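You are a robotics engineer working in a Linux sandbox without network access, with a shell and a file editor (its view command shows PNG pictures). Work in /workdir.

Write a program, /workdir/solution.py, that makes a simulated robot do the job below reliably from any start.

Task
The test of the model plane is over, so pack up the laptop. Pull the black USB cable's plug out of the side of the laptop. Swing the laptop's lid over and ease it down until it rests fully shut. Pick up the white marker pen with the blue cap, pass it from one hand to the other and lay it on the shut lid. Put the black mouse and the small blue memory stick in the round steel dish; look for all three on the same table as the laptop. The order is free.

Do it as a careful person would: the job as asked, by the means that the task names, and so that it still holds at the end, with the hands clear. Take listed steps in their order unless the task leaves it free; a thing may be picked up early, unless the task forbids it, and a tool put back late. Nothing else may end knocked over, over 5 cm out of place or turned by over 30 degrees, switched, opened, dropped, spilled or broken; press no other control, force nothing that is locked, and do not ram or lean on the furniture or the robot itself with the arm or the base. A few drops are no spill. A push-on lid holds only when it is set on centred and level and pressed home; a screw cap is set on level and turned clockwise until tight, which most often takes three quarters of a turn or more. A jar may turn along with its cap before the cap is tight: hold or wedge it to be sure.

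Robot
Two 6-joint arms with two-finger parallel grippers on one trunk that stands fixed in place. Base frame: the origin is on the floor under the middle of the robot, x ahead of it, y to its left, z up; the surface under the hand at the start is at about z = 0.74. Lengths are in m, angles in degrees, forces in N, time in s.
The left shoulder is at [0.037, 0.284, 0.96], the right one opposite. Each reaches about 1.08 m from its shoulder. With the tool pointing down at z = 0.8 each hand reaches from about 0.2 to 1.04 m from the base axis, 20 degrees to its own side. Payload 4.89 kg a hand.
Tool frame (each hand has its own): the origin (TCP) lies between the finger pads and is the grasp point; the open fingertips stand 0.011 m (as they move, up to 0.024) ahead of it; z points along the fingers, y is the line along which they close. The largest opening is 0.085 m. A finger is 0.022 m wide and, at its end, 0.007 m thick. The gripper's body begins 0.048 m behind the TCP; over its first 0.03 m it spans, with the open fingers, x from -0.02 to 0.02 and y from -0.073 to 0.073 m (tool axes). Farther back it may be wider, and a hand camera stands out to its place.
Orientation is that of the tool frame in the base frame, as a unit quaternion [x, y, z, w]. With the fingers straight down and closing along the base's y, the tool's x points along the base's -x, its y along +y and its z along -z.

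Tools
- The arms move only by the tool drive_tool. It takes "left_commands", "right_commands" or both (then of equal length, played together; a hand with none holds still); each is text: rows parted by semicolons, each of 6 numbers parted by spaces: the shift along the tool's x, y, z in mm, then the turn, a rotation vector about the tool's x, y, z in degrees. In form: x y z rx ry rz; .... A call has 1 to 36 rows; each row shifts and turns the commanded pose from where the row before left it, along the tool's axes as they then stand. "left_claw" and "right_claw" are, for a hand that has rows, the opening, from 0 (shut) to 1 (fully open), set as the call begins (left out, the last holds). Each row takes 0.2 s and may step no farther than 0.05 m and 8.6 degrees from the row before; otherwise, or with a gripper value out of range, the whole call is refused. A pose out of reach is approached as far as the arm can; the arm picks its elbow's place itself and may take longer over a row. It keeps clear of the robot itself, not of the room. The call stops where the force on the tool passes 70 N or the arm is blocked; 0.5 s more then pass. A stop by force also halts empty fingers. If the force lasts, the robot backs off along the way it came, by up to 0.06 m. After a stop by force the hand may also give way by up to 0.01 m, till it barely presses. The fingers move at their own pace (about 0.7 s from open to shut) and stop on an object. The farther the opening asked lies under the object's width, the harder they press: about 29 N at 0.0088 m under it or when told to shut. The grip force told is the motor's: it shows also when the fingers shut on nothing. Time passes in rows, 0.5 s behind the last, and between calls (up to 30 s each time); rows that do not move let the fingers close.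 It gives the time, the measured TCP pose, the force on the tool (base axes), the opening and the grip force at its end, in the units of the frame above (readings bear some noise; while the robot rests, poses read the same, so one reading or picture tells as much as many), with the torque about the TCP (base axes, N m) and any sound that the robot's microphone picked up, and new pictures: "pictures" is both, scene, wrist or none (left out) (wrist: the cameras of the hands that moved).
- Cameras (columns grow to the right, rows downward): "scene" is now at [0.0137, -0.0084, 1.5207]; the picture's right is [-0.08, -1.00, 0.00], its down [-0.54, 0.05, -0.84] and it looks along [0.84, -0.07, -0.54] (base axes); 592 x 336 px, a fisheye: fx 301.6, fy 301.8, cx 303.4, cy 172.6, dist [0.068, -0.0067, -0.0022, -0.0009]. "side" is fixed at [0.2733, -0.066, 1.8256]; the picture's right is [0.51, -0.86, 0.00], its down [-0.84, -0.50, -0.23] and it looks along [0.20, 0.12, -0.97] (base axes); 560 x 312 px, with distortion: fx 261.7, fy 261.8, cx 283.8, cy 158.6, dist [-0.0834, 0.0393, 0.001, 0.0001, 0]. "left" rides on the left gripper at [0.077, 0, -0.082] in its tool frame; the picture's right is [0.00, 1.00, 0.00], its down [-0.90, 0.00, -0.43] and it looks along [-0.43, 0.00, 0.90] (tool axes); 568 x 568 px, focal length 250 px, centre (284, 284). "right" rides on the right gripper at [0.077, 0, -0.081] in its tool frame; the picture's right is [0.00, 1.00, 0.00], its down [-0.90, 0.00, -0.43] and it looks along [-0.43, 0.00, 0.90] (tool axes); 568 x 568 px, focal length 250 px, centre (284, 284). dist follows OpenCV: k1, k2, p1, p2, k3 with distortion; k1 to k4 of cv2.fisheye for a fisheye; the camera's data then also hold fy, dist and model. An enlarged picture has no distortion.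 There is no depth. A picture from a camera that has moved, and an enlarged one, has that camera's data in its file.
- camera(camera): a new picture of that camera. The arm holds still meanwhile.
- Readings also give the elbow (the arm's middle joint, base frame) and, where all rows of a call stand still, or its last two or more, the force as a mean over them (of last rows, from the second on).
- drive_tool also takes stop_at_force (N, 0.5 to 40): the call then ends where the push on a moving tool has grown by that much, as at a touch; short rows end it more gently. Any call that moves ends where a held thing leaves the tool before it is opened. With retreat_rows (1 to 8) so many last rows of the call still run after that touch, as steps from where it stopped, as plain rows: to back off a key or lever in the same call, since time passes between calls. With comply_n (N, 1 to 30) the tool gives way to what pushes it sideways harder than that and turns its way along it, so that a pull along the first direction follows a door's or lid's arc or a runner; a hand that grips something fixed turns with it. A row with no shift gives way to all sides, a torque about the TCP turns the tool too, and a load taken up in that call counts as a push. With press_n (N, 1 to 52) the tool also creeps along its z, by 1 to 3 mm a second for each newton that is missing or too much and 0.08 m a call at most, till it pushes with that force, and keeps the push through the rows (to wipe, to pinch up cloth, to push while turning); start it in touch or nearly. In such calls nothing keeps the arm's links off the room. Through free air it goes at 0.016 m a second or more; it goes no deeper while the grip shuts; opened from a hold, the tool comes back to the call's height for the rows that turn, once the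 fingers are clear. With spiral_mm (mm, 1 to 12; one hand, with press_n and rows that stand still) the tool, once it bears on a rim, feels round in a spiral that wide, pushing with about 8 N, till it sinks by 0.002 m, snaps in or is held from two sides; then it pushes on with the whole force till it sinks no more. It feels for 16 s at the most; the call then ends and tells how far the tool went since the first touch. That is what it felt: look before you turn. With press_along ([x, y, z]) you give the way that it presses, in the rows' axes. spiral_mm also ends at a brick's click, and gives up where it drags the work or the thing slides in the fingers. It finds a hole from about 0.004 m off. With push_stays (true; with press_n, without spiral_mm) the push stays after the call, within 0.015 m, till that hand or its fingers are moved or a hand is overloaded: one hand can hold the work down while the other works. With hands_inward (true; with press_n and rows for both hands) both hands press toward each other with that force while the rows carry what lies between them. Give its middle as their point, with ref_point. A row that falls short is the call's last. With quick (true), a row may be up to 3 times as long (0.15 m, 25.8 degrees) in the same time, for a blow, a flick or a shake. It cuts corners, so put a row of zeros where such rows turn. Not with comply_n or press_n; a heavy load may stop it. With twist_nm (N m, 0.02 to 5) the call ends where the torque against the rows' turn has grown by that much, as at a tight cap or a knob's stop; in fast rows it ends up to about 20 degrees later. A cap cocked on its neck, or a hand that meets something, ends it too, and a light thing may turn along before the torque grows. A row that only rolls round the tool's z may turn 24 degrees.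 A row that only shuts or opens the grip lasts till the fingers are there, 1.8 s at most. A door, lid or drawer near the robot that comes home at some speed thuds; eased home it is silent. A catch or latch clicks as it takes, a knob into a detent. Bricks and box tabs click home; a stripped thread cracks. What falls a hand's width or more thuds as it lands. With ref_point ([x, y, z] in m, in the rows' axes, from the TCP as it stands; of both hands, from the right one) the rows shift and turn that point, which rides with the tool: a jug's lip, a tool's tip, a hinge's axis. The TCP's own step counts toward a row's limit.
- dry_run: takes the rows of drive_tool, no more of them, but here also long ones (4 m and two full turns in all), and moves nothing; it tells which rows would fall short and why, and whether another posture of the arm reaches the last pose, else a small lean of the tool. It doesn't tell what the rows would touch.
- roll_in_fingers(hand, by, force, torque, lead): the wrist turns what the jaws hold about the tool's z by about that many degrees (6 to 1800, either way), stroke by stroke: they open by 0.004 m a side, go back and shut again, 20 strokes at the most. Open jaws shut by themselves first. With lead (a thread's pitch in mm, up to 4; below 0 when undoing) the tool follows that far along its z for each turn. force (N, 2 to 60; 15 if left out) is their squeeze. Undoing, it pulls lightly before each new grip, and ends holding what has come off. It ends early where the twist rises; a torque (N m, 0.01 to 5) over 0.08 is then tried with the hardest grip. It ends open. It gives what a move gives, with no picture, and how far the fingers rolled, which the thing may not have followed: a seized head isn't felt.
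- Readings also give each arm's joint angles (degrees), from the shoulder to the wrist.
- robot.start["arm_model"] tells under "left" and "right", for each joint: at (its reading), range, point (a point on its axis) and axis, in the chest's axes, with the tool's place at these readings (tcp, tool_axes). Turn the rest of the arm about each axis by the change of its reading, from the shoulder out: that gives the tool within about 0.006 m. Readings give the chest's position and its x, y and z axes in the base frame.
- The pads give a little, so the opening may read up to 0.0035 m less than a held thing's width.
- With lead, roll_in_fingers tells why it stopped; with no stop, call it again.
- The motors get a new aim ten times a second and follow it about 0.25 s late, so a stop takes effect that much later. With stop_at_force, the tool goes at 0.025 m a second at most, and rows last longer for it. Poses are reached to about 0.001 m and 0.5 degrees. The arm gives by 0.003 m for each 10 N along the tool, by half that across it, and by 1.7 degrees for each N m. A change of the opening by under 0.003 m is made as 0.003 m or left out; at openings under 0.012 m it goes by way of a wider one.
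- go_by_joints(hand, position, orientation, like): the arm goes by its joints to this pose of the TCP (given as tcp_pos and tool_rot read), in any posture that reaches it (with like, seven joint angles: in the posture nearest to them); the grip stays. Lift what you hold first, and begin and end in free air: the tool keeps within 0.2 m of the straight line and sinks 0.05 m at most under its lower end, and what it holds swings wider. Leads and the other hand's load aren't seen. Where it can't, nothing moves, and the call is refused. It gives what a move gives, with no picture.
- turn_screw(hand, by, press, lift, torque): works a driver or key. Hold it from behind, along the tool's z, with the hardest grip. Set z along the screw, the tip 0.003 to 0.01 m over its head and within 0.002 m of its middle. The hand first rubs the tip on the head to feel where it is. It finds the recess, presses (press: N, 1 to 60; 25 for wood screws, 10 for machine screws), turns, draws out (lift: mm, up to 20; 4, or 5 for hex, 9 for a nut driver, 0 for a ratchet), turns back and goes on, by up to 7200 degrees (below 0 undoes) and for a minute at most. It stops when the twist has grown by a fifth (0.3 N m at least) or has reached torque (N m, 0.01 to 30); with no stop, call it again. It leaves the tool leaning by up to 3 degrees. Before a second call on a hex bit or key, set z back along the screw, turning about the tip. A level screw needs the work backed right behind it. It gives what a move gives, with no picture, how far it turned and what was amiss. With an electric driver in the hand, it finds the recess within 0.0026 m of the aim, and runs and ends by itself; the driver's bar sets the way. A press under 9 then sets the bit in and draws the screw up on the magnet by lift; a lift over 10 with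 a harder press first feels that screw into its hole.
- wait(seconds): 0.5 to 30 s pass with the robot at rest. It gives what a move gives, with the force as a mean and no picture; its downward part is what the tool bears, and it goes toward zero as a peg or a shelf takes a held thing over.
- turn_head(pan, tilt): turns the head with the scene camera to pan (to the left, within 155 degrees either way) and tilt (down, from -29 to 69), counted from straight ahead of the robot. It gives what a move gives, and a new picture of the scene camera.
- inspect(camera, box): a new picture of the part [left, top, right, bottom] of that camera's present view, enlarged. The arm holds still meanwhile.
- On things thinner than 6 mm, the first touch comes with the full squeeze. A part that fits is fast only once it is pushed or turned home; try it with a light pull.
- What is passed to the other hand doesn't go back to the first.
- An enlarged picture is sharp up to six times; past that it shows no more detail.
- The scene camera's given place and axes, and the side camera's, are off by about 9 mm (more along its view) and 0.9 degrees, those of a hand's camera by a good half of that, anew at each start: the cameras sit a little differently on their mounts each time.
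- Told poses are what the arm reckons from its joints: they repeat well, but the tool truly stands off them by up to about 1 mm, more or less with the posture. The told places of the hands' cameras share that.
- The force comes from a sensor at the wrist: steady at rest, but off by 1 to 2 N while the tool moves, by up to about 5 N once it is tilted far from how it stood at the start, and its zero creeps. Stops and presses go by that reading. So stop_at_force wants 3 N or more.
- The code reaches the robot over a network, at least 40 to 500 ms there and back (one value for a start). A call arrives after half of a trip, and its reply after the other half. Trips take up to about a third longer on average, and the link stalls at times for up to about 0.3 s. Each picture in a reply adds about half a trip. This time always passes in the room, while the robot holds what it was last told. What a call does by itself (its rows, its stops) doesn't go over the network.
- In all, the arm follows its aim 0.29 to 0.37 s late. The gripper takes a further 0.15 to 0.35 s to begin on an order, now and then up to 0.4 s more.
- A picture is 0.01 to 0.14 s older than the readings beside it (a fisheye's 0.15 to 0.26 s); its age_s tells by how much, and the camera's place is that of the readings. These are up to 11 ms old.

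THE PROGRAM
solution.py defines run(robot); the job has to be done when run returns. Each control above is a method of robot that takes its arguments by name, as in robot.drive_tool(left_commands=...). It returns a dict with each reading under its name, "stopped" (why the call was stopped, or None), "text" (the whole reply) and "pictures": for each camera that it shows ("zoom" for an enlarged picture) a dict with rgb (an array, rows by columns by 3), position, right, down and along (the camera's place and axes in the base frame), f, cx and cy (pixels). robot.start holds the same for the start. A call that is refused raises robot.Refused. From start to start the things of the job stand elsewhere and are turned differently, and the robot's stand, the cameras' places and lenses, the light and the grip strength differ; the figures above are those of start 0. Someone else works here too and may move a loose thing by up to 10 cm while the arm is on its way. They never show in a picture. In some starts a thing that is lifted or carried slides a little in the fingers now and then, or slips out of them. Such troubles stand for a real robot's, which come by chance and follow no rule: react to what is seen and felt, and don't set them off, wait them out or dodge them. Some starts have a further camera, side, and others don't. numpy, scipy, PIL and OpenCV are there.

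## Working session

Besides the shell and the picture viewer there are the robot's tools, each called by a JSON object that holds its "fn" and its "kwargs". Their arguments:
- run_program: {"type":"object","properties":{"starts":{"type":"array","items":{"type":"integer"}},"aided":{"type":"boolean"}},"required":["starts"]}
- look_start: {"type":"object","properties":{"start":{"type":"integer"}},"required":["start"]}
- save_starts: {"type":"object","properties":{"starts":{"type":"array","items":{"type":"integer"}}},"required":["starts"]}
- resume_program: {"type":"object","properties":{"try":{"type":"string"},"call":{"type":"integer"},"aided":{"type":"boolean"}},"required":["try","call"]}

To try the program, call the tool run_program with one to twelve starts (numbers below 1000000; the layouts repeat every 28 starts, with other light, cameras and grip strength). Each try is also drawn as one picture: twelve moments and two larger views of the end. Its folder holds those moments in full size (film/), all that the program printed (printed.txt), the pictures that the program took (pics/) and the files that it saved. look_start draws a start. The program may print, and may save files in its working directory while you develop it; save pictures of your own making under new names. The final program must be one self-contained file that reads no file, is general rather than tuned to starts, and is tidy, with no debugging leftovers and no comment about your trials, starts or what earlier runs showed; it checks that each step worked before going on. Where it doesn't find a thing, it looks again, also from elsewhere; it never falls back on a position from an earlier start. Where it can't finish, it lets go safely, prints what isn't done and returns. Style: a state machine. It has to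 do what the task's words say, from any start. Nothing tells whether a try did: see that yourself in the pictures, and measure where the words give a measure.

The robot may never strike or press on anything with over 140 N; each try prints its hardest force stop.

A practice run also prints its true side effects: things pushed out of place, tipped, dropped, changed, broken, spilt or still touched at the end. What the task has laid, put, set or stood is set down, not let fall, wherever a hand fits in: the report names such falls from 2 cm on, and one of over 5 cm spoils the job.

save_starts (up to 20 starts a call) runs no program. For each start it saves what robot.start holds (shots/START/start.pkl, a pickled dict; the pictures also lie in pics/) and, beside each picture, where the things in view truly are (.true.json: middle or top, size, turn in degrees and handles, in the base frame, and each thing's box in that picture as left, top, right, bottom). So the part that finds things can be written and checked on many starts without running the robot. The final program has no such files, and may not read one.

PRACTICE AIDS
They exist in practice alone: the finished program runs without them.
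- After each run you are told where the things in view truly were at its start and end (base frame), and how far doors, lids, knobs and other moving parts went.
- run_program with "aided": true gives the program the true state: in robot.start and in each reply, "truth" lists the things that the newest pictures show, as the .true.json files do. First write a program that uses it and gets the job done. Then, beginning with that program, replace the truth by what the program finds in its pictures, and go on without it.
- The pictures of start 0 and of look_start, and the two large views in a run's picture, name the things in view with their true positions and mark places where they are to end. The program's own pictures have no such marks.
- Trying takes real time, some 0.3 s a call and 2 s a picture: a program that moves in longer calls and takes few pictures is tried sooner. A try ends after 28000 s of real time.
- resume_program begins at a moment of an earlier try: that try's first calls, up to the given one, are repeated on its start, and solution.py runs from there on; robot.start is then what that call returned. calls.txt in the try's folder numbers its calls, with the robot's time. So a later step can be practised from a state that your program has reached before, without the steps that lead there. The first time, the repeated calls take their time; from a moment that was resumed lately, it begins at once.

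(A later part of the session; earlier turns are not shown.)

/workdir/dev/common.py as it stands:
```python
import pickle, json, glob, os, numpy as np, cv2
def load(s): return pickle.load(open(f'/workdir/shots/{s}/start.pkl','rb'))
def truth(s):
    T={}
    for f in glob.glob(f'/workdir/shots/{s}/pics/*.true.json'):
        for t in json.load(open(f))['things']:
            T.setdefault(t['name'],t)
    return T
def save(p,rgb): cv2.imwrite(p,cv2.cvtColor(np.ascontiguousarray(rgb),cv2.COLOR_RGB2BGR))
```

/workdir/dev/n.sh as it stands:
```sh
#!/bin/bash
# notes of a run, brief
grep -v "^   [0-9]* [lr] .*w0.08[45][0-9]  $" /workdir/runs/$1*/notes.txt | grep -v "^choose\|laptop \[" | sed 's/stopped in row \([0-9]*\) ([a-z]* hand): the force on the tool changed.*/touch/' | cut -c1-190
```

```bash
cd /workdir/dev && wc -l p*.py && cat p4_job.py
```

```text
  149 p1_geometry.py
  399 p2_vision.py
  233 p3_hand.py
  461 p4_job.py
 1242 total
# ---------------------------------------------------------------- the job

class State(Enum):
    CHOOSE = auto()
    SHUT_LID = auto()
    SEARCH = auto()
    SURVEY = auto()
    SCOUT_DISH = auto()
    GRASP = auto()
    PULL = auto()
    LIFT = auto()
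    STOW = auto()
    HAND_OVER = auto()
    LAY = auto()
    VERIFY = auto()
    RECOVER = auto()
    REVIEW = auto()
    DONE = auto()


LID = "lid"
CHORES = {LID: "shut the lid", STICK: "put the memory stick in the dish", MOUSE: "put the mouse in the dish",
          PLUG: "pull out the plug", MARKER: "pass the marker and lay it on the lid"}
ATTEMPTS = 7
LOOKOUTS = [(0, -0.3), (0.35, -0.15), (0, 0.3), (0.35, 0.25), (0, 0), (0.25, -0.5), (0.25, 0.55), (0, -0.6), (0, 0.6)]


class Job:
    """A state machine: each state is the method of its name, and gives the next state."""

    def __init__(self, robot):
        readings = dict(robot.start)
        self.refused = robot.Refused
        self.left, self.right = Hand(robot, "left", readings), Hand(robot, "right", readings)
        self.left.other, self.right.other = self.right, self.left
        self.todo, self.given_up, self.attempts = list(CHORES), [], Counter()
        self.chore = self.hand = self.seen = None       # what is being done, by which hand, and where the thing lies
        self.laptop = self.dish = None
        self.surroundings, self.way_to_dish = [], []    # obstacles round the thing, and between lid and dish
        self.hands, self.last_seen = {}, {}             # for each thing: the hand that has it, and its last place
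        self.false_leads, self.tried_grips, self.handled = defaultdict(list), defaultdict(list), set()
        self.stowed = {}                                # how things lie in the dish
        self.marker_passed = False
        self.reviews = self.failed_recoveries = 0

    def run(self):
        state = State.CHOOSE
        while state is not State.DONE:
            try:
                state = getattr(self, state.name.lower())()
            except (Setback, self.refused) as setback:
                print(f"{state.name}: {setback}")
                self.failed_recoveries += state is State.RECOVER
                state = State.RECOVER if self.failed_recoveries < 6 else State.DONE
        undone = [CHORES[chore] for chore in self.given_up + self.todo]
        print("Not done: " + "; ".join(undone) + "." if undone else "The laptop is packed up.")

    # States that steer

    def choose(self):
        if not self.todo or LID in self.given_up:
            return State.REVIEW
        self.chore = self.todo[0]
        self.attempts[self.chore] += 1
        if self.attempts[self.chore] > ATTEMPTS:
            self.given_up.append(self.todo.pop(0))
            return State.CHOOSE
        return State.SHUT_LID if self.chore is LID else State.SEARCH

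    def verify(self):
        if not self.is_done(self.chore):
            raise Setback(f"the pictures do not confirm the chore '{CHORES[self.chore]}'")
        self.todo.remove(self.chore)
        return State.CHOOSE

    def recover(self):
        """Draw empty fingers off, put back what is still held, and start the chore afresh."""
        for hand in sorted((self.left, self.right), key=lambda hand: hand.load is not None):
            hand.aim = hand.pose
            if hand.load:
                self.last_seen[hand.load.grip.thing] = hand.pose.pos
                hand.set_opening(0)
                if hand.holds(hand.load.grip.thing):
                    self.put_back(hand)
                hand.load = None
            if hand.pose.pos[2] < FREE_HEIGHT - 0.03:
                hand.let_go(unit(UP - hand.pose.rot[:, 2]))
            hand.park()
        return State.CHOOSE

    def review(self):
        """Look over what has been done once more, take up what no longer holds, and draw the hands clear."""
        self.reviews += 1
        if self.reviews <= 3 and LID not in self.given_up:
            self.todo = [chore for chore in CHORES if chore not in self.given_up and not self.is_done(chore)]
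            if self.todo:
                return State.CHOOSE
        self.left.park()
        self.right.park()
        return State.DONE

    # States that do the work

    def shut_lid(self):
        """Reach behind the lid with shut fingers, swing it over, and feel it come to rest."""
        self.laptop, lid_angle = self.find_laptop()
        hand = self.hand_at(self.laptop.pos)

        def fingers_on_lid(angle):
            tips = turn([0, 1, 0], angle) @ [0.02 - LID_LENGTH, 0, 0.005] + [0.011 * min(1, angle / 10), 0, 0]
            return self.laptop @ Pose(HINGE + tips + tip_lead(0) * UP, tool_axes())

        sweep = [fingers_on_lid(angle) for angle in (*range(lid_angle + 20, 12, -4), 12, 9, 7, 5, 4)]
        hand.other.park()
        hand.move(hand.aim.at_height(max(hand.aim.pos[2], 1.08)), sweep[0].at_height(1.08), opening=0)
        hand.move(*sweep, tolerance=0.01)
        hand.feel(sweep[-1].shifted(-0.025 * UP), force=6, step=0.0008)
        gap = hand.pose.pos[2] - tip_lead(0) - LID_TOP
        hand.move(hand.aim.shifted(0.05 * UP), step=0.02)
        if abs(gap) > 0.003:
            raise Setback(f"the fingers came to rest {1000 * gap:.0f} mm above a shut lid's height")
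        return State.VERIFY

    def scout_dish(self):
        """Find the dish, and what stands between it and the laptop."""
        for picture, spot in self.look_around(self.last_seen.get(DISH)):
            dish = DISH.find([picture], spot, 0.28)
            if dish:
                middle = (dish.pos + self.laptop.pos) / 2
                self.way_to_dish = [HeightMap(self.hand.survey(middle), middle).obstacles(dish, DISH_GLARE)]
                self.dish, self.last_seen[DISH] = dish, dish.pos
                return State.GRASP
        raise Setback("the dish is nowhere to be seen")

    def search(self):
        """Look for the thing from one lookout after another, till a sighting is convincing."""
        thing, leads = self.chore, []

        def promise(seen):
            return seen.score - 0.1 * sum(apart(seen.pos, pos) < 0.03 for pos in self.false_leads[thing])

        if thing in self.handled and thing is not MARKER and self.is_done(thing):
            return State.VERIFY
        if thing is PLUG:
            self.laptop = self.shut_laptop() or self.laptop
        for picture, spot in self.look_around(self.last_seen.get(thing)):
            leads += self.sightings(thing, [picture], spot, 0.28)
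            if leads and max(map(promise, leads)) > thing.shape.least + 0.08:
                break
        if not leads:
            raise Setback(f"the {thing.name} is nowhere to be seen")
        self.seen = max(leads, key=promise)
        self.hand = self.hands.get(thing) or self.hand_at(self.seen.pos)
        return State.SURVEY

    def survey(self):
        """Measure where the thing lies and what stands round it."""
        thing, lead = self.chore, self.seen.pos
        pictures = self.hand.survey(lead)
        sightings = self.sightings(thing, pictures, lead, 0.12)
        if not sightings:
            self.false_leads[thing].append(lead)
            raise Setback(f"a closer look shows no {thing.name}")
        best = sightings[0]
        support = self.support_at(best.pos)
        height = support if abs(best.pos[2] - support) < 0.006 else max(best.pos[2], TABLE)
        self.seen = Sighting([*best.pos[:2], height], best.yaw, best.score)
        self.surroundings = [HeightMap(pictures, lead).obstacles(self.seen, thing.size)]
        if apart(best.pos, self.last_seen.get(thing, best.pos)) > 0.01:
            self.tried_grips[thing].clear()
        self.hands[thing], self.last_seen[thing] = self.hand, best.pos
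        return State.SCOUT_DISH if thing in (STICK, MOUSE) and not self.dish else State.GRASP

    def grasp(self):
        """Close in on the thing, watching that it stays where it is, and shut the fingers on it."""
        thing, hand, seen = self.chore, self.hand, self.seen
        flips = [Pose(rot=turn(UP, yaw)) for yaw in ((0,) if thing is PLUG else (0, 180))]
        ways = [(flip, grip.seen_from(flip)) for flip in flips for grip in thing.grips]
        flip, grip = min(ways, key=lambda way: self.grip_cost(seen @ way[0], way[1]))
        self.tried_grips[thing].append(grip)
        hand.travel(grip.lead_in(seen @ flip)[0].shifted(0.04 * UP), grip.opening)
        above, goal = grip.lead_in(self.close_look() @ flip)
        hand.close_in(above)
        if thing is not PLUG:
            self.close_look()
        hand.close_in(goal)
        hand.set_opening(0)
        if not hand.holds(thing):
            raise Setback(f"the fingers did not get hold of the {thing.name}")
        hand.load = Load(grip, goal)
        self.handled.add(thing)
        return State.PULL if thing is PLUG else State.LIFT

    def pull(self):
        """One hand holds the laptop down while the other draws the plug straight out and lays it on the table."""
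        hand, helper = self.hand, self.hand.other
        hand.load = None
        spot = self.laptop.at_height(LID_TOP) @ Pose([0.03, 0.06 * helper.side, tip_lead(0)], tool_axes(90 * hand.side))
        helper.travel(spot.shifted(0.015 * UP), 0)
        helper.feel(spot.shifted(-0.004 * UP))
        helper.drive([helper.aim] * 5, press_n=12, push_stays=True)
        hand.feel(hand.aim.shifted(-0.04 * self.seen.rot[:, 0]), force=40)
        helper.aim = helper.pose
        helper.park()
        hand.let_go()
        return State.VERIFY

    def lift(self):
        """Raise the thing a little, draw it out from under or beside anything, and bring it over the lid."""
        hand, grip = self.hand, self.hand.load.grip
        raised, width = hand.aim.shifted(0.012 * UP), hand.opening

        def cost(shift):
            poses = [raised.shifted(share * shift) for share in (0.33, 0.67, 1)]
            return (max(crowding(self.surroundings, hand.parts(pose, width), 0.006) for pose in poses)
                    + crowding(self.surroundings, [grip.load_balls(poses[-1])], 0.005) + 0.03 * np.linalg.norm(shift))

        shifts = [length * heading(yaw) for length in (0, 0.01, 0.02, 0.035, 0.05) for yaw in range(0, 360, 30)]
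        hand.move(raised, raised.shifted(min(shifts, key=cost)), step=0.008)
        if hand.opening < width - 0.002:
            raise Setback(f"the {grip.thing.name} is sliding out of the fingers")
        over_lid = self.laptop.apply([0, 0 if grip.thing is MARKER else 0.07 * hand.side, 0])
        middle = (hand.aim @ grip.pose().inverse()).pos
        self.carry(hand, hand.aim.shifted(over_lid - middle), LID_TOP, self.surroundings)
        if grip.thing is not MARKER:
            return State.STOW
        self.carry(hand, self.place_on_lid(grip), LID_TOP, self.surroundings)
        return State.LAY if self.marker_passed else State.HAND_OVER

    def stow(self):
        """Carry the thing over the dish, see that the dish is still there, and set the thing down in it."""
        hand, grip = self.hand, self.hand.load.grip
        for _ in range(4):
            self.carry(hand, self.place_in_dish(hand, grip), DISH_RIM, self.way_to_dish)
            dish = DISH.find([hand.look()], self.dish.pos, 0.14)
            if not dish:
                higher = hand.within_reach(hand.aim.shifted(0.06 * UP))
                hand.move(higher, higher.shifted(0.17 * heading(self.yaw_at_dish(hand))), step=0.025)
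                dish = DISH.find([hand.look()], self.dish.pos, 0.25)
            if not dish:
                break
            shift, self.dish, self.last_seen[DISH] = apart(dish.pos, self.dish.pos), dish, dish.pos
            if shift < 0.008:
                goal = self.place_in_dish(hand, grip)
                if apart(hand.pose.pos, goal.pos) > 0.01:
                    self.carry(hand, goal, DISH_RIM, self.way_to_dish)
                self.set_down(hand, goal)
                return State.VERIFY
        self.dish = None
        raise Setback("the dish is not where it was")

    def hand_over(self):
        """Low over the lid, one hand holds the marker out aslant; the other looks at it and takes the free end."""
        giver, taker = self.hand, self.hand.other
        held, radius = giver.load.grip, MARKER.size[1] / 2
        grips = [Grip(MARKER, along, 0, 0, 0.04, abs(along)) for along in np.arange(-0.055, 0.056, 0.005)]
        tilt = max(held.pitch, 0)       # fingers that point away from the robot would bring the forearm low
        middle = Pose([*self.laptop.pos[:2], LID_TOP + 0.045 + 0.0003 * tilt],
                      turn([1, 0, 0], -45 * giver.side) @ turn([0, 1, 0], tilt))

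        def rolled(angle):
            """The marker's frame, with its top turned this far away from the giver."""
            return middle @ Pose(rot=turn([1, 0, 0], angle)) @ Pose(-radius * UP)

        def best_grip(frame):
            giver_body = [Body(np.vstack(giver.parts(giver.pose, giver.opening)))]
            return min(grips, key=lambda grip: grip.dislike + 20 * crowding(
                giver_body, taker.parts(frame @ grip.pose(), grip.opening), 0.018))

        giver.move(rolled(-held.roll) @ held.pose(), step=0.02)
        frame = rolled(90 * giver.side)
        back = frame.rot[:, 2]
        taker.travel((frame @ best_grip(frame).pose()).shifted(0.08 * back), FULL_OPENING)
        yaws = [*range(-40, 41, 5), *range(140, 221, 5)]
        seen = MARKER.shape.find([taker.look()], (0, 0), 0.08, (0,), yaws, frame)
        if seen:
            frame = frame @ Pose(seen.pos, turn(UP, (seen.yaw + 90) % 180 - 90))
        grip = best_grip(frame)
        goal = frame @ grip.pose()
        taker.move(goal.shifted(0.08 * back), goal.shifted(0.03 * back), opening=grip.opening)
        taker.close_in(goal)
        taker.set_opening(0)
        if not taker.holds(MARKER):
            raise Setback(f"the {taker.name} hand did not get hold of the marker")
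        taker.load = Load(grip, self.place_on_lid(grip))
        self.hand = self.hands[MARKER] = taker
        self.marker_passed = True
        giver.let_go(-giver.pose.rot[:, 2])
        giver.park()
        return State.LAY

    def lay(self):
        hand = self.hand
        goal = self.place_on_lid(hand.load.grip)
        hand.move(goal.shifted(0.025 * UP), step=0.02)
        self.set_down(hand, goal)
        return State.VERIFY

    # Looking

    def hand_at(self, point):
        return self.left if point[1] > 0 else self.right

    def look_around(self, first):
        """Pictures of the table, each with the spot that it is of, beginning with a likely one."""
        spots = [self.laptop.pos + [x, y, 0] for x, y in LOOKOUTS]
        for spot in spots if first is None else [first] + spots:
            yield self.hand_at(spot).look_at(spot), spot

    def find_laptop(self):
        """The laptop and its lid's angle, seen from high above. A lid that was left halfway counts as wide open."""
        for spot in ((0.5, 0.1), (0.5, -0.15), (0.5, 0.35), (0.7, 0.1)):
            hand = self.hand_at(spot)
            hand.other.move(hand.other.aim.at_height(max(hand.other.aim.pos[2], 1.08)), tolerance=0.03)
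            laptop, lid_angle = laptop_in(hand.look_at(spot, (-0.12, 0, 0.52)), spot, 0.25)
            if laptop:
                return laptop, lid_angle
        if self.laptop:
            return self.laptop, 110
        raise Setback("the laptop is nowhere to be seen")

    def shut_laptop(self):
        """The laptop, if it shows as shut. The hand that worked last looks, as its camera is calibrated."""
        hand = self.hand or self.hand_at(self.laptop.pos)
        for offset in ((-0.06, 0, 0.4), (-0.12, 0.1 * hand.side, 0.5)):
            laptop, lid_angle = laptop_in(hand.look_at(self.laptop.pos, offset), self.laptop.pos, 0.15)
            if lid_angle == 0:
                return laptop
        return None

    def close_look(self):
        """Where the surveyed thing lies under the hand; if it has been moved, that is a setback."""
        thing, seen = self.chore, self.seen
        now = thing.shape.refine([self.hand.look()], np.append(seen.pos, seen.yaw))
        if now.score < 0.6 * seen.score or apart(now.pos, seen.pos) > 0.007 or abs(now.yaw - seen.yaw) > 8:
            raise Setback(f"the {thing.name} no longer lies where it was")
        return now

    def on_lid(self, point):
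        return (np.abs(self.laptop.inverse().apply(point)[:2]) < LAPTOP_HALF).all()

    def in_dish(self, point):
        return self.dish is not None and apart(point, self.dish.pos) < DISH_ROOM

    def support_at(self, point):
        return LID_TOP if self.on_lid(point) else DISH_FLOOR if self.in_dish(point) else TABLE

    def in_socket(self, plug):
        """Whether this plug points into a side of the laptop and is not yet clear of it."""
        local = self.laptop.inverse() @ plug
        gap = abs(local.pos[1]) - LAPTOP_HALF[1] - PLUG_LENGTH / 2
        pointing_in = -np.sign(local.pos[1]) * local.rot[1, 0] > 0.95
        return pointing_in and abs(local.pos[0]) < LAPTOP_HALF[0] and -0.012 < gap < 0.016

    def sightings(self, thing, pictures, around, reach):
        """Where the thing may be, the likeliest place first."""
        if thing is PLUG:
            depth, width = LAPTOP_HALF
            sides = [(self.laptop.apply([0, side * (width + 0.01), 0]), self.laptop.yaw - 90 * side)
                     for side in (1, -1)]
            return [seen for middle, yaw in sides if apart(middle, around) < reach + depth
                    for seen in PLUG.shape.find_all(pictures, middle, depth, yaws=[yaw]) if self.in_socket(seen)]
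        found = thing.shape.find_all(pictures, around, reach, (TABLE, LID_TOP))
        if thing is STICK:
            caps = [pen.apply([0.043, 0, 0]) for pen in MARKER.shape.find_all(pictures, around, reach + 0.03)]
            found = [seen for seen in found if all(apart(seen.pos, cap) > 0.025 for cap in caps)]
        return found

    def is_done(self, chore):
        """Whether the pictures show the chore's outcome; a second view is taken before the answer is no."""
        if chore is LID:
            laptop = self.shut_laptop()
            self.laptop = laptop or self.laptop
            return laptop is not None
        check = {PLUG: self.plug_is_out, MARKER: self.marker_is_on_lid}.get(chore, self.is_in_dish)
        hand = self.hands[chore]
        return any(check(chore, hand, np.array([-0.06, aside * hand.side, 0.31])) for aside in (0.0, 0.1))

    def plug_is_out(self, plug, hand, offset):
        picture = hand.look_at(self.last_seen[plug], offset)
        self.laptop = LAPTOPS[0].find([picture], self.laptop.pos, 0.12) or self.laptop
        return not self.sightings(plug, [picture], self.last_seen[plug], 0.05)

    def marker_is_on_lid(self, marker, hand, offset):
        seen = marker.shape.find([hand.look_at(self.laptop.pos, offset)], self.laptop.pos, 0.2, (LID_TOP,))
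        return self.marker_passed and seen and all(self.on_lid(seen.apply([end, 0, 0])) for end in (-0.06, 0.06))

    def is_in_dish(self, thing, hand, offset):
        picture = hand.look_at(self.last_seen[DISH], offset, self.yaw_at_dish(hand))
        self.dish = DISH.find([picture], self.last_seen[DISH], 0.2) or self.dish
        seen = self.dish and thing.shape.find([picture], self.dish.pos, DISH_ROOM, (DISH_FLOOR,), leniency=0.15)
        if seen and self.in_dish(seen.pos):
            self.stowed[thing] = self.dish.inverse() @ seen
            return True
        return False

    # Planning and handling

    def grip_cost(self, frame, grip):
        hand, poses = self.hand, grip.lead_in(frame)
        goal = self.place_in_dish(hand, grip) if grip.thing in (STICK, MOUSE) else self.place_on_lid(grip)
        cost = grip.dislike + 100 * hand.overreach(poses[-1]) + 30 * hand.overreach(goal, spare=0.01)
        cost += 0.0003 * abs(hand.posture(poses[-1]).twist - hand.posture(goal).twist)
        cost += 0.1 * sum((grip.along == tried.along) + (grip.pitch == tried.pitch)
                          for tried in self.tried_grips[grip.thing])
        return cost + 100 * max(crowding(self.surroundings, hand.parts(pose, grip.opening), 0.006) for pose in poses)

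    def yaw_at_dish(self, hand):
        """The yaw, with the camera on the far side, at which the arm reaches farthest toward the dish."""
        return bearing(hand.shoulder - self.last_seen[DISH]) - 16 * hand.side

    def place_in_dish(self, hand, grip):
        """The tool pose that lays the thing to one side of the dish's middle, within reach and clear of the rest."""
        aside = DISH_ROOM - grip.thing.size[1] / 2 - 0.016
        floors = [Pose([*self.dish.pos[:2], DISH_FLOOR], turn(UP, self.yaw_at_dish(hand) - change * hand.side))
                  for change in (0, 20, 40)]
        others = [Body(placed(thing.balls, self.dish @ pose))
                  for thing, pose in self.stowed.items() if thing is not grip.thing]

        def cost(goal):
            load_and_pads = [grip.load_balls(goal), hand.parts(goal, grip.thing.size[1])[0]]
            return round(hand.overreach(goal) + 3 * crowding(others, load_and_pads, 0), 3)

        spots = [Pose([0.005, side * aside, 0]) for side in (-hand.side, hand.side)]
        return min((floor @ spot @ grip.pose() for floor in floors for spot in spots), key=cost)

    def place_on_lid(self, grip):
        return self.laptop.at_height(LID_TOP) @ grip._replace(roll=0).pose()

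    def carry(self, hand, goal, floor, obstacles):
        """Take the load to above the goal, 2 cm over the floor or as much higher as the obstacles ask."""
        grip = hand.load.grip
        for height in np.arange(floor + 0.02 + grip.pose().pos[2], FREE_HEIGHT, 0.005):
            start, end = hand.aim.at_height(height), hand.within_reach(goal.at_height(height))
            if not any(crowding(obstacles, hand.parts(pose, hand.opening) + [grip.load_balls(pose)], 0.012)
                       for pose in hand.way(start, end, 0.01)[2:]):
                break
        hand.move(start, end, step=0.025)

    def set_down(self, hand, goal):
        """Lower the load till it is felt to rest, and let go of it."""
        hand.feel(goal.shifted(0.025 * UP), goal.shifted(-0.005 * UP))
        if hand.pose.pos[2] - goal.pos[2] > 0.02:
            raise Setback("the thing met something on its way down")
        self.last_seen[hand.load.grip.thing] = goal.pos
        hand.let_go()

    def put_back(self, hand):
        """Set the load down where it came from or, if that way is barred, where the hand is."""
        try:
            if apart(hand.pose.pos, hand.load.origin.pos) > 0.01:
                self.carry(hand, hand.load.origin, DISH_RIM, self.surroundings + self.way_to_dish)
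        finally:
            self.last_seen[hand.load.grip.thing] = hand.pose.pos
            if hand.holds(hand.load.grip.thing):
                hand.feel(hand.aim.at_height(TABLE))
            hand.let_go()


def run(robot):
    Job(robot).run()
```

```bash
cd /workdir/dev && ./n.sh 023_start228 | head -75; cat ../runs/023_start228/printed.txt; cat p3_hand.py
```

```text
shut_lid call 0
   5 l t12 p[0.7446, 0.1494, 1.0803] F[-0.5, -0.4, -0.9] w0.0000  
   6 l t20 p[0.419, 0.1495, 0.8104] F[0.5, 0.0, 0.6] w0.0000  
   7 l t22 p[0.4148, 0.1503, 0.8012] F[0.8, 0.7, 0.9] w0.0000  
   8 l t27 p[0.4139, 0.1499, 0.7859] F[0.3, -0.6, 0.9] w0.0000 G touch
   9 l t29 p[0.4143, 0.15, 0.836] F[-0.4, 0.2, -0.3] w0.0000  
verify call 9
   10 l t30 p[0.4144, 0.1499, 0.96] F[0.1, -0.5, -1.2] w0.0000  
search call 12
  seen memory stick [ 0.4028 -0.2407  0.7625] 90 s0.87
survey call 15
  seen memory stick [ 0.3991 -0.2403  0.74  ] 90 s0.91
scout_dish call 35
grasp call 57
   58 r t130 p[0.3992, -0.2333, 0.8284] F[-0.1, 0.6, 0.4] w0.0320  
  close look memory stick d[-0.6 -0. ] yaw0.5 s0.94/0.91
   60 r t135 p[0.3994, -0.2343, 0.7882] F[-0.4, 0.5, 0.2] w0.0320 G 
  close look memory stick d[-0.9 -0. ] yaw0.9 s0.95/0.91
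   62 r t138 p[0.3994, -0.2348, 0.7683] F[-0.4, 0.5, 0.6] w0.0320 G 
   63 r t139 p[0.3994, -0.2348, 0.7683] F[-0.2, 0.7, 0.7] w0.0179  
  grip (np.float64(0.0), -35, 0, 0.032, 0.0)
lift call 63
   64 r t141 p[0.3994, -0.2339, 0.7799] F[-0.4, 0.3, 0.1] w0.0179  
   65 r t145 p[0.4965, 0.0846, 0.8162] F[-0.5, 0.2, 0.3] w0.0179  
stow call 65
   66 r t153 p[0.9249, -0.0366, 0.831] F[-0.2, -0.6, -1.3] w0.0000  stopped in row 34 (right hand): the held thing left the tool; the commanded pose is now the measured one
  SETBACK the memory stick slipped out of the right hand
recover call 66
   67 r t154 p[0.9248, -0.0366, 0.8312] F[-0.2, -0.5, -1.2] w0.0000  
   68 r t156 p[0.9248, -0.0366, 0.8311] F[-0.4, -0.7, -1.2] w0.0101  
   69 r t158 p[0.9191, -0.0501, 0.8781] F[0.1, -0.5, -1.2] w0.0101  
   70 r t159 p[0.919, -0.0502, 0.9598] F[0.2, -0.5, -0.8] w0.0101  
search call 71
  seen memory stick [ 0.3991 -0.2403  0.74  ] 90 s0.91
verify call 73
search call 75
  seen mouse [ 0.436  -0.1389  0.74  ] 68 s0.94
survey call 77
  seen mouse [ 0.4355 -0.1391  0.74  ] 68 s0.94
grasp call 95
   96 r t218 p[0.4309, -0.149, 0.845] F[0.2, -0.5, -0.6] w0.0753  
  close look mouse d[ 1.3 -0. ] yaw-0.2 s0.96/0.94
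   98 r t222 p[0.4315, -0.1481, 0.8053] F[-0.2, -0.7, -0.8] w0.0753 G 
  close look mouse d[ 1.  -0.4] yaw-0.2 s0.96/0.94
   100 r t227 p[0.4316, -0.1488, 0.7635] F[0.1, -0.4, -1.0] w0.0753 G 
   101 r t230 p[0.4315, -0.1489, 0.7638] F[-0.2, -0.7, -0.9] w0.0573  
  grip (np.float64(0.007), -35, 0, 0.075, 0.0)
lift call 101
   102 r t231 p[0.4316, -0.1488, 0.7756] F[-0.3, -0.5, -2.0] w0.0573  
   103 r t234 p[0.4931, 0.0674, 0.8061] F[0.0, -0.6, -2.1] w0.0569  
stow call 103
   104 r t240 p[0.9422, -0.0159, 0.8264] F[-0.1, -0.3, -2.7] w0.0569  
   106 r t244 p[0.9428, -0.015, 0.7958] F[0.0, -0.5, -1.4] w0.0566 G touch
   107 r t246 p[0.9428, -0.0149, 0.7958] F[0.1, -0.4, -1.4] w0.0651  
   108 r t248 p[0.9425, -0.0155, 0.8466] F[0.3, -0.7, -2.0] w0.0651  
verify call 108
   109 r t249 p[0.9426, -0.0152, 0.9607] F[0.2, -0.7, -1.3] w0.0651  
search call 111
  seen plug [ 0.5617 -0.0183  0.74  ] 89 s0.94
survey call 115
  seen plug [ 0.5625 -0.0172  0.74  ] 89 s0.95
grasp call 133
   134 r t306 p[0.5617, -0.0238, 0.8262] F[0.0, 0.0, -0.2] w0.0296  
  close look plug d[-1.5 -0. ] yaw1.0 s0.98/0.95
   136 r t310 p[0.5623, -0.0256, 0.7858] F[0.2, -0.2, 0.0] w0.0296 G 
   137 r t313 p[0.5623, -0.0257, 0.7654] F[0.2, -0.3, -0.7] w0.0296 G 
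   138 r t314 p[0.5627, -0.0258, 0.7656] F[2.0, -0.6, 0.2] w0.0160  
  grip (np.float64(-0.007), 0, 0, 0.03, 0.008)
pull call 138
   139 l t319 p[0.5249, 0.2134, 0.8012] F[0.1, -0.6, -0.6] w0.0000  
   140 l t321 p[0.5249, 0.2138, 0.7862] F[0.0, -0.3, 0.7] w0.0000 G touch
   141 l t324 p[0.5249, 0.2138, 0.7861] F[-3.0, 0.8, 10.3] w0.0000  
   142 ['heard: pop']
   142 r t327 p[0.5614, -0.0665, 0.766] F[-0.2, 0.9, -0.4] w0.0160 G 
   143 l t329 p[0.5251, 0.2137, 0.9559] F[-0.3, -1.3, -1.3] w0.0000  
STOW: the memory stick slipped out of the right hand
The laptop is packed up.
# ---------------------------------------------------------------- the things and the ways to hold them

class Thing:
    """Something to be picked up: its looks, its length, width and height, and the grips for it, the best first."""

    def __init__(self, name, shape, size, play, alongs, pitches, rolls=(0,)):
        self.name, self.shape, self.size = name, shape, size
        self.grips = []
        for along, pitch, roll in itertools.product(alongs, pitches, rolls):
            opening = size[1] + 2 * play * (0.7 if abs(roll) > STEEP_ROLL else 1)
            dislike = 4 * abs(abs(along) - abs(alongs[0])) + 0.004 * abs(pitch - pitches[0]) + 0.01 * abs(roll)
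            self.grips.append(Grip(self, along, pitch, roll, opening, dislike))
        radius = size[1] / 2
        self.balls = np.array([(x, 0, radius, radius) for x in np.linspace(-1, 1, 13) * (size[0] / 2 - radius)])


class Grip(namedtuple("Grip", "thing along pitch roll opening dislike")):
    """Fingers closing across a thing's width, at a place along it."""

    def seen_from(self, flip):
        """The grip at the same place on the thing, for a frame that is turned by a half turn or not at all."""
        return self._replace(along=self.along * flip.rot[0, 0])

    def approach(self):
        return tool_axes(0, 0, self.roll)[:, 2]

    def pose(self):
        """The tool in the thing's frame: just clear of the support or, if steeply rolled, with one finger on it."""
        _, width, height = self.thing.size
        rot = tool_axes(0, self.pitch, self.roll)
        sag = 0.011 * abs(rot[2, 0]) + (width / 2 + 0.007) * abs(rot[2, 1])
        clearance = -0.0015 if abs(self.roll) > STEEP_ROLL else 0.0015
        depth = (clearance + sag - height / 2) / self.approach()[2]
        tips = self.approach() * depth + [self.along + 0.0125 * np.sin(np.radians(self.pitch)), 0, height / 2]
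        return Pose(tips - rot[:, 2] * tip_lead(width), rot)

    def lead_in(self, frame):
        """The last two poses on the way to the thing in this frame: just above its top, and round it."""
        goal = frame @ self.pose()
        return goal.shifted(-max(self.thing.size[2] + 0.006, 0.02) * frame.rot @ self.approach()), goal

    def load_balls(self, tool):
        return placed(self.thing.balls, tool @ self.pose().inverse())


STICK = Thing("memory stick", stick_shape(), size=(0.058, 0.018, 0.009), play=0.007,
              alongs=(0, -0.008, 0.008), pitches=(-35, -45, -20, 0), rolls=(0, -10, 10))
MOUSE = Thing("mouse", mouse_shape(), size=(0.094, 0.057, 0.035), play=0.009,
              alongs=(-0.007,), pitches=(-35, -45, -20, 0))
PLUG = Thing("plug", plug_shape(), size=(PLUG_LENGTH, 0.016, 0.012), play=0.007,
             alongs=(-0.005, -0.007), pitches=(0,))
MARKER = Thing("marker", marker_shape(), size=(0.135, 0.018, 0.018), play=0.007,
               alongs=(0.025, -0.025, 0.012, -0.012, 0, 0.04, -0.04), pitches=(0, -15, 15, -30, 30),
               rolls=(0, -10, 10, -16, 16, -22, 22))

Load = namedtuple("Load", "grip origin")        # how a thing is held, and a tool pose at which it may be put back
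Posture = namedtuple("Posture", "stretch base_turn twist wrist")


# ---------------------------------------------------------------- an arm with its gripper and camera

class Hand:
    ROWS_PER_CALL, TURN_PER_ROW = 36, 7.5
    LEAST_STRETCH, MOST_STRETCH, MOST_TWIST = 0.22, 0.812, 170

    def __init__(self, robot, name, readings):
        self.robot, self.name, self.readings = robot, name, readings
        self.side = 1 if name == "left" else -1
        self.shoulder = np.array([0.06, 0.42 * self.side, 0.96])
        self.rest = Pose([0.45, 0.58 * self.side, 1.12], tool_axes())
        self.gains = white_balance(robot.start["pictures"][name]["rgb"])
        self.aim = self.pose
        self.other = self.mount = self.load = None

    @property
    def pose(self):
        rot = Rotation.from_quat(self.readings[self.name + "_tool_rot"]).as_matrix()
        return Pose(self.readings[self.name + "_tcp_pos"], rot)

    @property
    def opening(self):
        return self.readings[self.name + "_gripper_width"]

    def holds(self, thing):
        return 0.4 * thing.size[1] < self.opening < thing.size[1] + 0.006

    # Reach

    def posture(self, pose):
        """How the arm stands at this pose, from the layout of its six joints."""
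        wrist = pose.pos - 0.242 * pose.rot[:, 2]
        out = wrist - self.shoulder
        base_turn = bearing(out) + self.side * np.degrees(np.arcsin(0.134 / max(np.hypot(*out[:2]), 0.134)))
        across = heading(base_turn + 90)
        link = unit(np.cross(pose.rot[:, 2], across))
        joints = np.array([wrist, wrist - 0.1 * link, wrist - 0.1 * link + self.side * 0.134 * across])
        return Posture(np.linalg.norm(joints[2] - self.shoulder), base_turn, bearing(-link @ pose.rot),
                       np.column_stack([joints, (0.055, 0.055, 0.075)]))

    def overreach(self, pose, spare=0.0):
        """By how much the pose is out of reach, with this much to spare; 0 if it is not."""
        stretch, _, twist, _ = self.posture(pose)
        return max(stretch + spare - self.MOST_STRETCH, self.LEAST_STRETCH - stretch,
                   (abs(twist) - self.MOST_TWIST) / 200, 0)

    def within_reach(self, pose):
        inward = heading(bearing(self.shoulder - pose.pos))
        for _ in range(60):
            if self.posture(pose).stretch < self.MOST_STRETCH:
                break
            pose = pose.shifted(0.01 * inward)
        return pose

    def parts(self, pose, opening):
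        return [placed(balls, pose) for balls in gripper_parts(round(opening, 3))] + [self.posture(pose).wrist]

    # Moves

    def lean_and_yaw(self, pose):
        """An orientation as a lean and then a yaw, which is counted the way round that the last joint can go."""
        lean = swing(pose.rot[:, 2])
        yaw = bearing((rotation(-lean) @ pose.rot @ POINTING_DOWN)[:, 0])
        posture = self.posture(pose)
        return np.append(lean @ turn(UP, yaw), yaw + 360 * round((posture.base_turn + posture.twist - yaw) / 360))

    def way(self, start, goal, step):
        """Poses from the start to the goal, none farther from the last than a row may go."""
        first, last = self.lean_and_yaw(start), self.lean_and_yaw(goal)
        angle = np.hypot(1.15 * (last[3] - first[3]), np.degrees(np.linalg.norm(last[:3] - first[:3])))
        count = int(np.ceil(max(1, np.linalg.norm(goal.pos - start.pos) / step, angle / self.TURN_PER_ROW)))
        between = zip(np.linspace(start.pos, goal.pos, count + 1), np.linspace(first, last, count + 1))
        return [Pose(pos, turn(UP, turns[3]) @ rotation(turns[:3]) @ POINTING_DOWN) for pos, turns in between][1:]

    def drive(self, goals, step=0.04, opening=None, **options):
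        """Play the rows that lead through the goals. Gives the reason if they were stopped."""
        poses = [self.aim]
        for goal in goals:
            poses += self.way(poses[-1], goal, step)
        shifts = [before.inverse() @ after for before, after in zip(poses, poses[1:])]
        rows = [" ".join(f"{value:.3f}" for value in (*1000 * shift.pos, *np.degrees(shift.rotation_vector())))
                for shift in shifts]
        if opening is not None:
            options[self.name + "_claw"] = min(opening / FULL_OPENING, 1.0)
        for first in range(0, len(rows), self.ROWS_PER_CALL):
            options[self.name + "_commands"] = ";".join(rows[first:first + self.ROWS_PER_CALL])
            self.readings.update(self.robot.drive_tool(**options))
            if self.readings["stopped"]:
                break
        miss = poses[-1].inverse() @ self.pose
        if self.readings["stopped"] or np.linalg.norm(miss.pos) > 0.004:
            self.aim = self.pose
        else:
            self.aim = poses[-1] @ Pose(0.2 * miss.pos, rotation(0.2 * miss.rotation_vector()))
        if self.load and not self.holds(self.load.grip.thing):
            raise Setback(f"the {self.load.grip.thing.name} slipped out of the {self.name} hand")
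        return self.readings["stopped"]

    def move(self, *goals, step=0.04, opening=None, tolerance=0.004):
        """Go through free air."""
        for _ in range(2):
            stopped = self.drive(goals, step, opening)
            if stopped:
                raise Setback(f"the {self.name} hand was stopped: {stopped}")
            if np.linalg.norm(self.pose.pos - goals[-1].pos) < tolerance:
                return
            goals = goals[-1:]
        raise Setback(f"the {self.name} hand fell short of its goal")

    def feel(self, *goals, force=4, step=0.003):
        """Go slowly, up to the first touch."""
        self.drive(goals, step, stop_at_force=force)

    def close_in(self, goal):
        """Go slowly to a place among other things."""
        self.feel(goal)
        if np.linalg.norm(self.pose.pos - goal.pos) > 0.005:
            raise Setback(f"the {self.name} hand met something on its way in")

    def set_opening(self, opening):
        self.readings.update(self.robot.drive_tool(**{self.name + "_commands": "0 0 0 0 0 0",
                                                      self.name + "_claw": min(opening / FULL_OPENING, 1.0)}))

    def travel(self, goal, opening=None, tolerance=0.004):
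        """Go to the goal by way of the free air above everything."""
        height = max(FREE_HEIGHT, goal.pos[2])
        if self.aim.pos[2] < FREE_HEIGHT - 0.03:
            self.move(self.within_reach(self.aim.at_height(FREE_HEIGHT)), tolerance=0.03)
        self.move(self.within_reach(goal.at_height(height)), goal, opening=opening, tolerance=tolerance)

    def park(self):
        if np.linalg.norm(self.aim.pos - self.rest.pos) > 0.02:
            self.travel(self.rest, FULL_OPENING, 0.02)

    def let_go(self, away=UP):
        """Open the fingers a little and draw them off."""
        width = self.load.grip.thing.size[1] - 0.001 if self.load else 0
        self.load = None
        self.set_opening(max(self.opening, width) + 0.009)
        self.move(self.aim.shifted(0.05 * away), step=0.01, tolerance=0.02)

    # Looks

    def look(self):
        data = self.robot.camera(camera=self.name)["pictures"][self.name]
        in_the_way = self.parts(self.pose, self.opening)[:2] + self.other.parts(self.other.pose, self.other.opening)
        return Picture(data, self.gains, self.mount, np.vstack(in_the_way))

    def viewpoint(self, target, offset, yaw):
        """A pose in reach, with the camera near this offset from the target, that shows it above the fingers."""
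        camera = np.array([target[0], target[1], TABLE]) + offset
        for _ in range(60):
            ahead, left, up = unit([target[0], target[1], TABLE] - camera) @ turn(UP, yaw)
            rot = tool_axes(yaw, np.degrees(np.arcsin(ahead)) - 8, np.degrees(np.arctan2(left, -up)))
            pose = Pose(camera - rot @ CAMERA, rot)
            if self.posture(pose).stretch < self.MOST_STRETCH - 0.01:
                break
            camera = camera + 0.01 * heading(bearing(self.shoulder - camera))
        return pose.at_height(max(pose.pos[2], FREE_HEIGHT - 0.01))

    def look_at(self, target, offset=(-0.06, 0, 0.4), yaw=0):
        self.other.park()
        self.travel(self.viewpoint(target, offset, yaw), FULL_OPENING, 0.06)
        return self.look()

    def survey(self, target):
        """A ring of pictures round the target. The first ring, and a picture from higher up, calibrate the camera."""
        overview = self.look_at(target, (0, 0, 0.47)) if self.mount is None else None
        pictures = [self.look_at(target, (*0.01 * np.array(spot), 0.33), yaw) for spot, yaw in (
            ((0, -11), 80), ((8, -8), 60), ((-8, -8), 40), ((-11, 0), 20), ((0, 0), 0), ((11, 0), -20),
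            ((-8, 8), -40), ((8, 8), -60), ((0, 11), -80))]
        if overview:
            self.mount = calibrate([overview] + pictures)
        return pictures
```

View /workdir/runs/023_start228/film.png

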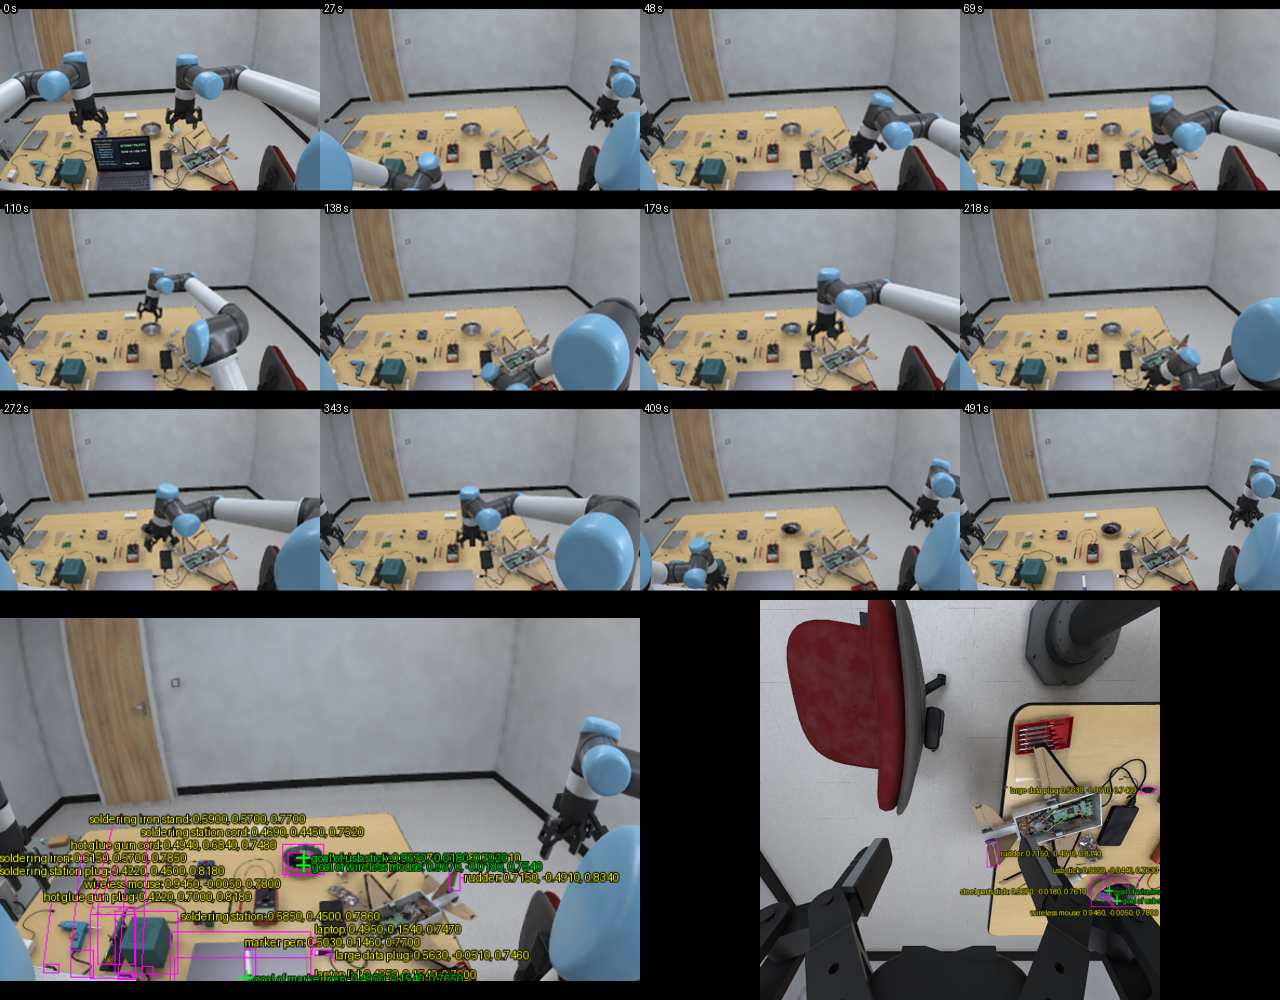

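```bash
cd /workdir/dev && ls ../runs/023_start228/pics | grep png | tr '\n' ' '; sed -n '66,76p;103,113p;200,220p' ../runs/023_start228/calls.txt | cut -c1-110; cat rep.py; cat t27.py
```

```text
000_left.png 000_right.png 000_scene.png 000_side.png 005_left.png 017_left.png 021_right.png 023_right.png 026_right.png 028_right.png 031_right.png 033_right.png 036_right.png 038_right.png 041_right.png 043_right.png 046_right.png 049_right.png 051_right.png 054_right.png 056_right.png 058_right.png 061_right.png 063_right.png 066_right.png 068_right.png 070_right.png 073_right.png 076_right.png 078_right.png 094_right.png 096_right.png 099_right.png 101_right.png 103_right.png 106_right.png 108_right.png 110_right.png 112_right.png 115_right.png 117_right.png 119_right.png 122_right.png 124_right.png 131_right.png 138_right.png 141_right.png 143_right.png 145_right.png 147_right.png 150_right.png 152_right.png 154_right.png 156_right.png 158_right.png 160_right.png 163_right.png 166_right.png 182_right.png 184_right.png 187_left.png 189_left.png 192_left.png 194_left.png 196_left.png 198_left.png 200_left.png 202_left.png 204_left.png 207_left.png 209_left.png 211_left.png 214_left.png 216_left.png 225_right.png 240_right.png 242_right.png 244_right.png 246_right.png 249_right.png 251_right.png 66 153.0 s drive_tool
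67 154.2 s drive_tool
68 155.8 s drive_tool
69 157.8 s drive_tool
70 159.4 s drive_tool
71 164.4 s drive_tool
72 170.1 s drive_tool
73 170.4 s camera
74 172.4 s drive_tool
75 172.7 s camera
76 178.9 s drive_tool
103 234.5 s drive_tool
104 239.8 s drive_tool
105 240.1 s camera
106 243.9 s drive_tool
107 245.5 s drive_tool
108 247.7 s drive_tool
109 249.4 s drive_tool
110 251.2 s drive_tool
111 251.5 s camera
112 257.8 s drive_tool
113 258.1 s camera
200 460.0 s drive_tool
201 462.4 s drive_tool
202 462.6 s camera
203 465.1 s drive_tool
204 465.4 s camera
205 472.5 s drive_tool
206 472.8 s camera
207 474.8 s drive_tool
208 475.1 s camera
209 481.3 s drive_tool
210 481.6 s camera
211 484.5 s drive_tool
212 484.8 s camera
213 490.6 s drive_tool
from common import *
import sys,time
if os.environ.get('OWN'):
    import types
    sol=types.ModuleType('sol'); sys.modules['sol']=sol
    exec(open(glob.glob(f'/workdir/runs/{sys.argv[1]}*/solution.py')[0]).read(),sol.__dict__)
from sol import *
def getlog(run):
    L=pickle.load(open(glob.glob(f'/workdir/runs/{run}*/log.pkl')[0],'rb'))
    for n,k,r in L[1:]:
        for p in r['pictures'].values(): p['rgb']=cv2.imdecode(p['rgb'],1)
    return L
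class Done(BaseException): pass
class Fake:
    class Refused(Exception): pass
    def __init__(s,L,upto=None): s.L=L; s.i=0; s.start=L[0][2]; s.upto=upto or len(L)-1
    def __getattr__(s,name):
        def call(**k):
            if s.i>=s.upto: raise Done
            s.i+=1; n,_,r=s.L[s.i]
            assert n==name,(s.i,n,name)
            return r
        return call
def replay(run,upto=None):
    f=Fake(getlog(run),upto); job=Job(f); pics={}
    look=Hand.look
    def spy(h): p=look(h); pics[f.i]=p; return p
    Hand.look=spy
    try: job.run()
    except Done: pass
    finally: Hand.look=look
    return job,pics
def outline(p):
    im=np.uint8((p.rgb/255)**0.6*255); c,_=cv2.findContours(p.clear,cv2.RETR_LIST,cv2.CHAIN_APPROX_NONE); cv2.drawContours(im,c,-1,(255,0,0)); return im
def classes(p):
    k=lambda n:p.colours[n][...,0][...,None]/255
    return np.uint8(np.clip(k('wood')*[200,160,0]+k('blue')*[0,0,255]+k('dark')*[120,0,0]+k('grey')*[0,110,0]+k('white')*[255,145,255],0,255))
def show(H): return cv2.applyColorMap(np.uint8(np.clip((H-0.74)/0.16,0,1)*255),cv2.COLORMAP_TURBO)[...,::-1]
def overlay(p,shape,pose,k=3,half=110,frame=BASE):
    im=cv2.resize(outline(p),None,fx=k,fy=k,interpolation=cv2.INTER_CUBIC)
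    for (kind,w,pts),c in zip(shape.parts,[(0,255,0),(0,255,255),(255,0,0),(255,255,0),(255,0,255),(0,0,255)]):
        for q in p.project(frame.apply(pose.apply(pts))): cv2.circle(im,(int(q[0]*k+k/2),int(q[1]*k+k/2)),1,c,-1)
    c=p.project(frame.apply(pose.pos)).clip(half,568-half).astype(int)
    return im[(c[1]-half)*k:(c[1]+half)*k,(c[0]-half)*k:(c[0]+half)*k]
from rep import *
class R: 
    start={'pictures':{n:{'rgb':np.full((50,50,3),[200,170,120],np.uint8)} for n in('left','right')}}
    Refused=Exception
R.start.update({n+k:v for n in('left','right') for k,v in(('_tcp_pos',[.5,0,1]),('_tool_rot',[0,1,0,0]))})
for m in ([0.86,-0.065],[0.96,-0.065],[1.025,-0.096],[1.025,-0.052],[1.037,-0.05],[1.048,-0.101],[1.07,-0.03],[0.9,-0.3]):
  for hn in('right','left'):
    j=Job(R); h=j.hand=getattr(j,hn); j.dish=Sighting([m[0],m[1]*-h.side,TABLE],0,1); j.last_seen[DISH]=j.dish.pos; out=[]
    for th,seen in((STICK,Sighting([0.45,0.29*h.side,TABLE],90,1)),(MOUSE,Sighting([0.486,0.19*h.side,TABLE],69,1))):
        t=time.time()
        flips=[Pose(rot=turn(UP,y)) for y in(0,180)]
        flip,g=min([(f,g.seen_from(f)) for f in flips for g in th.grips],key=lambda w:j.grip_cost(seen@w[0],w[1]))
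        goal=j.place_in_dish(h,g); fr=goal@g.pose().inverse(); j.stowed[th]=j.dish.inverse()@fr
        out.append('%s p%d at %s twist %.0f->%.0f over %.3f (%.1fs)'%(th.name[:5],g.pitch,(1000*(fr.pos-j.dish.pos))[:2].round(),h.posture(seen@flip@g.pose()).twist,h.posture(goal).twist,h.overreach(goal),time.time()-t))
    print(m,hn[0],*out,sep=' | ')
```

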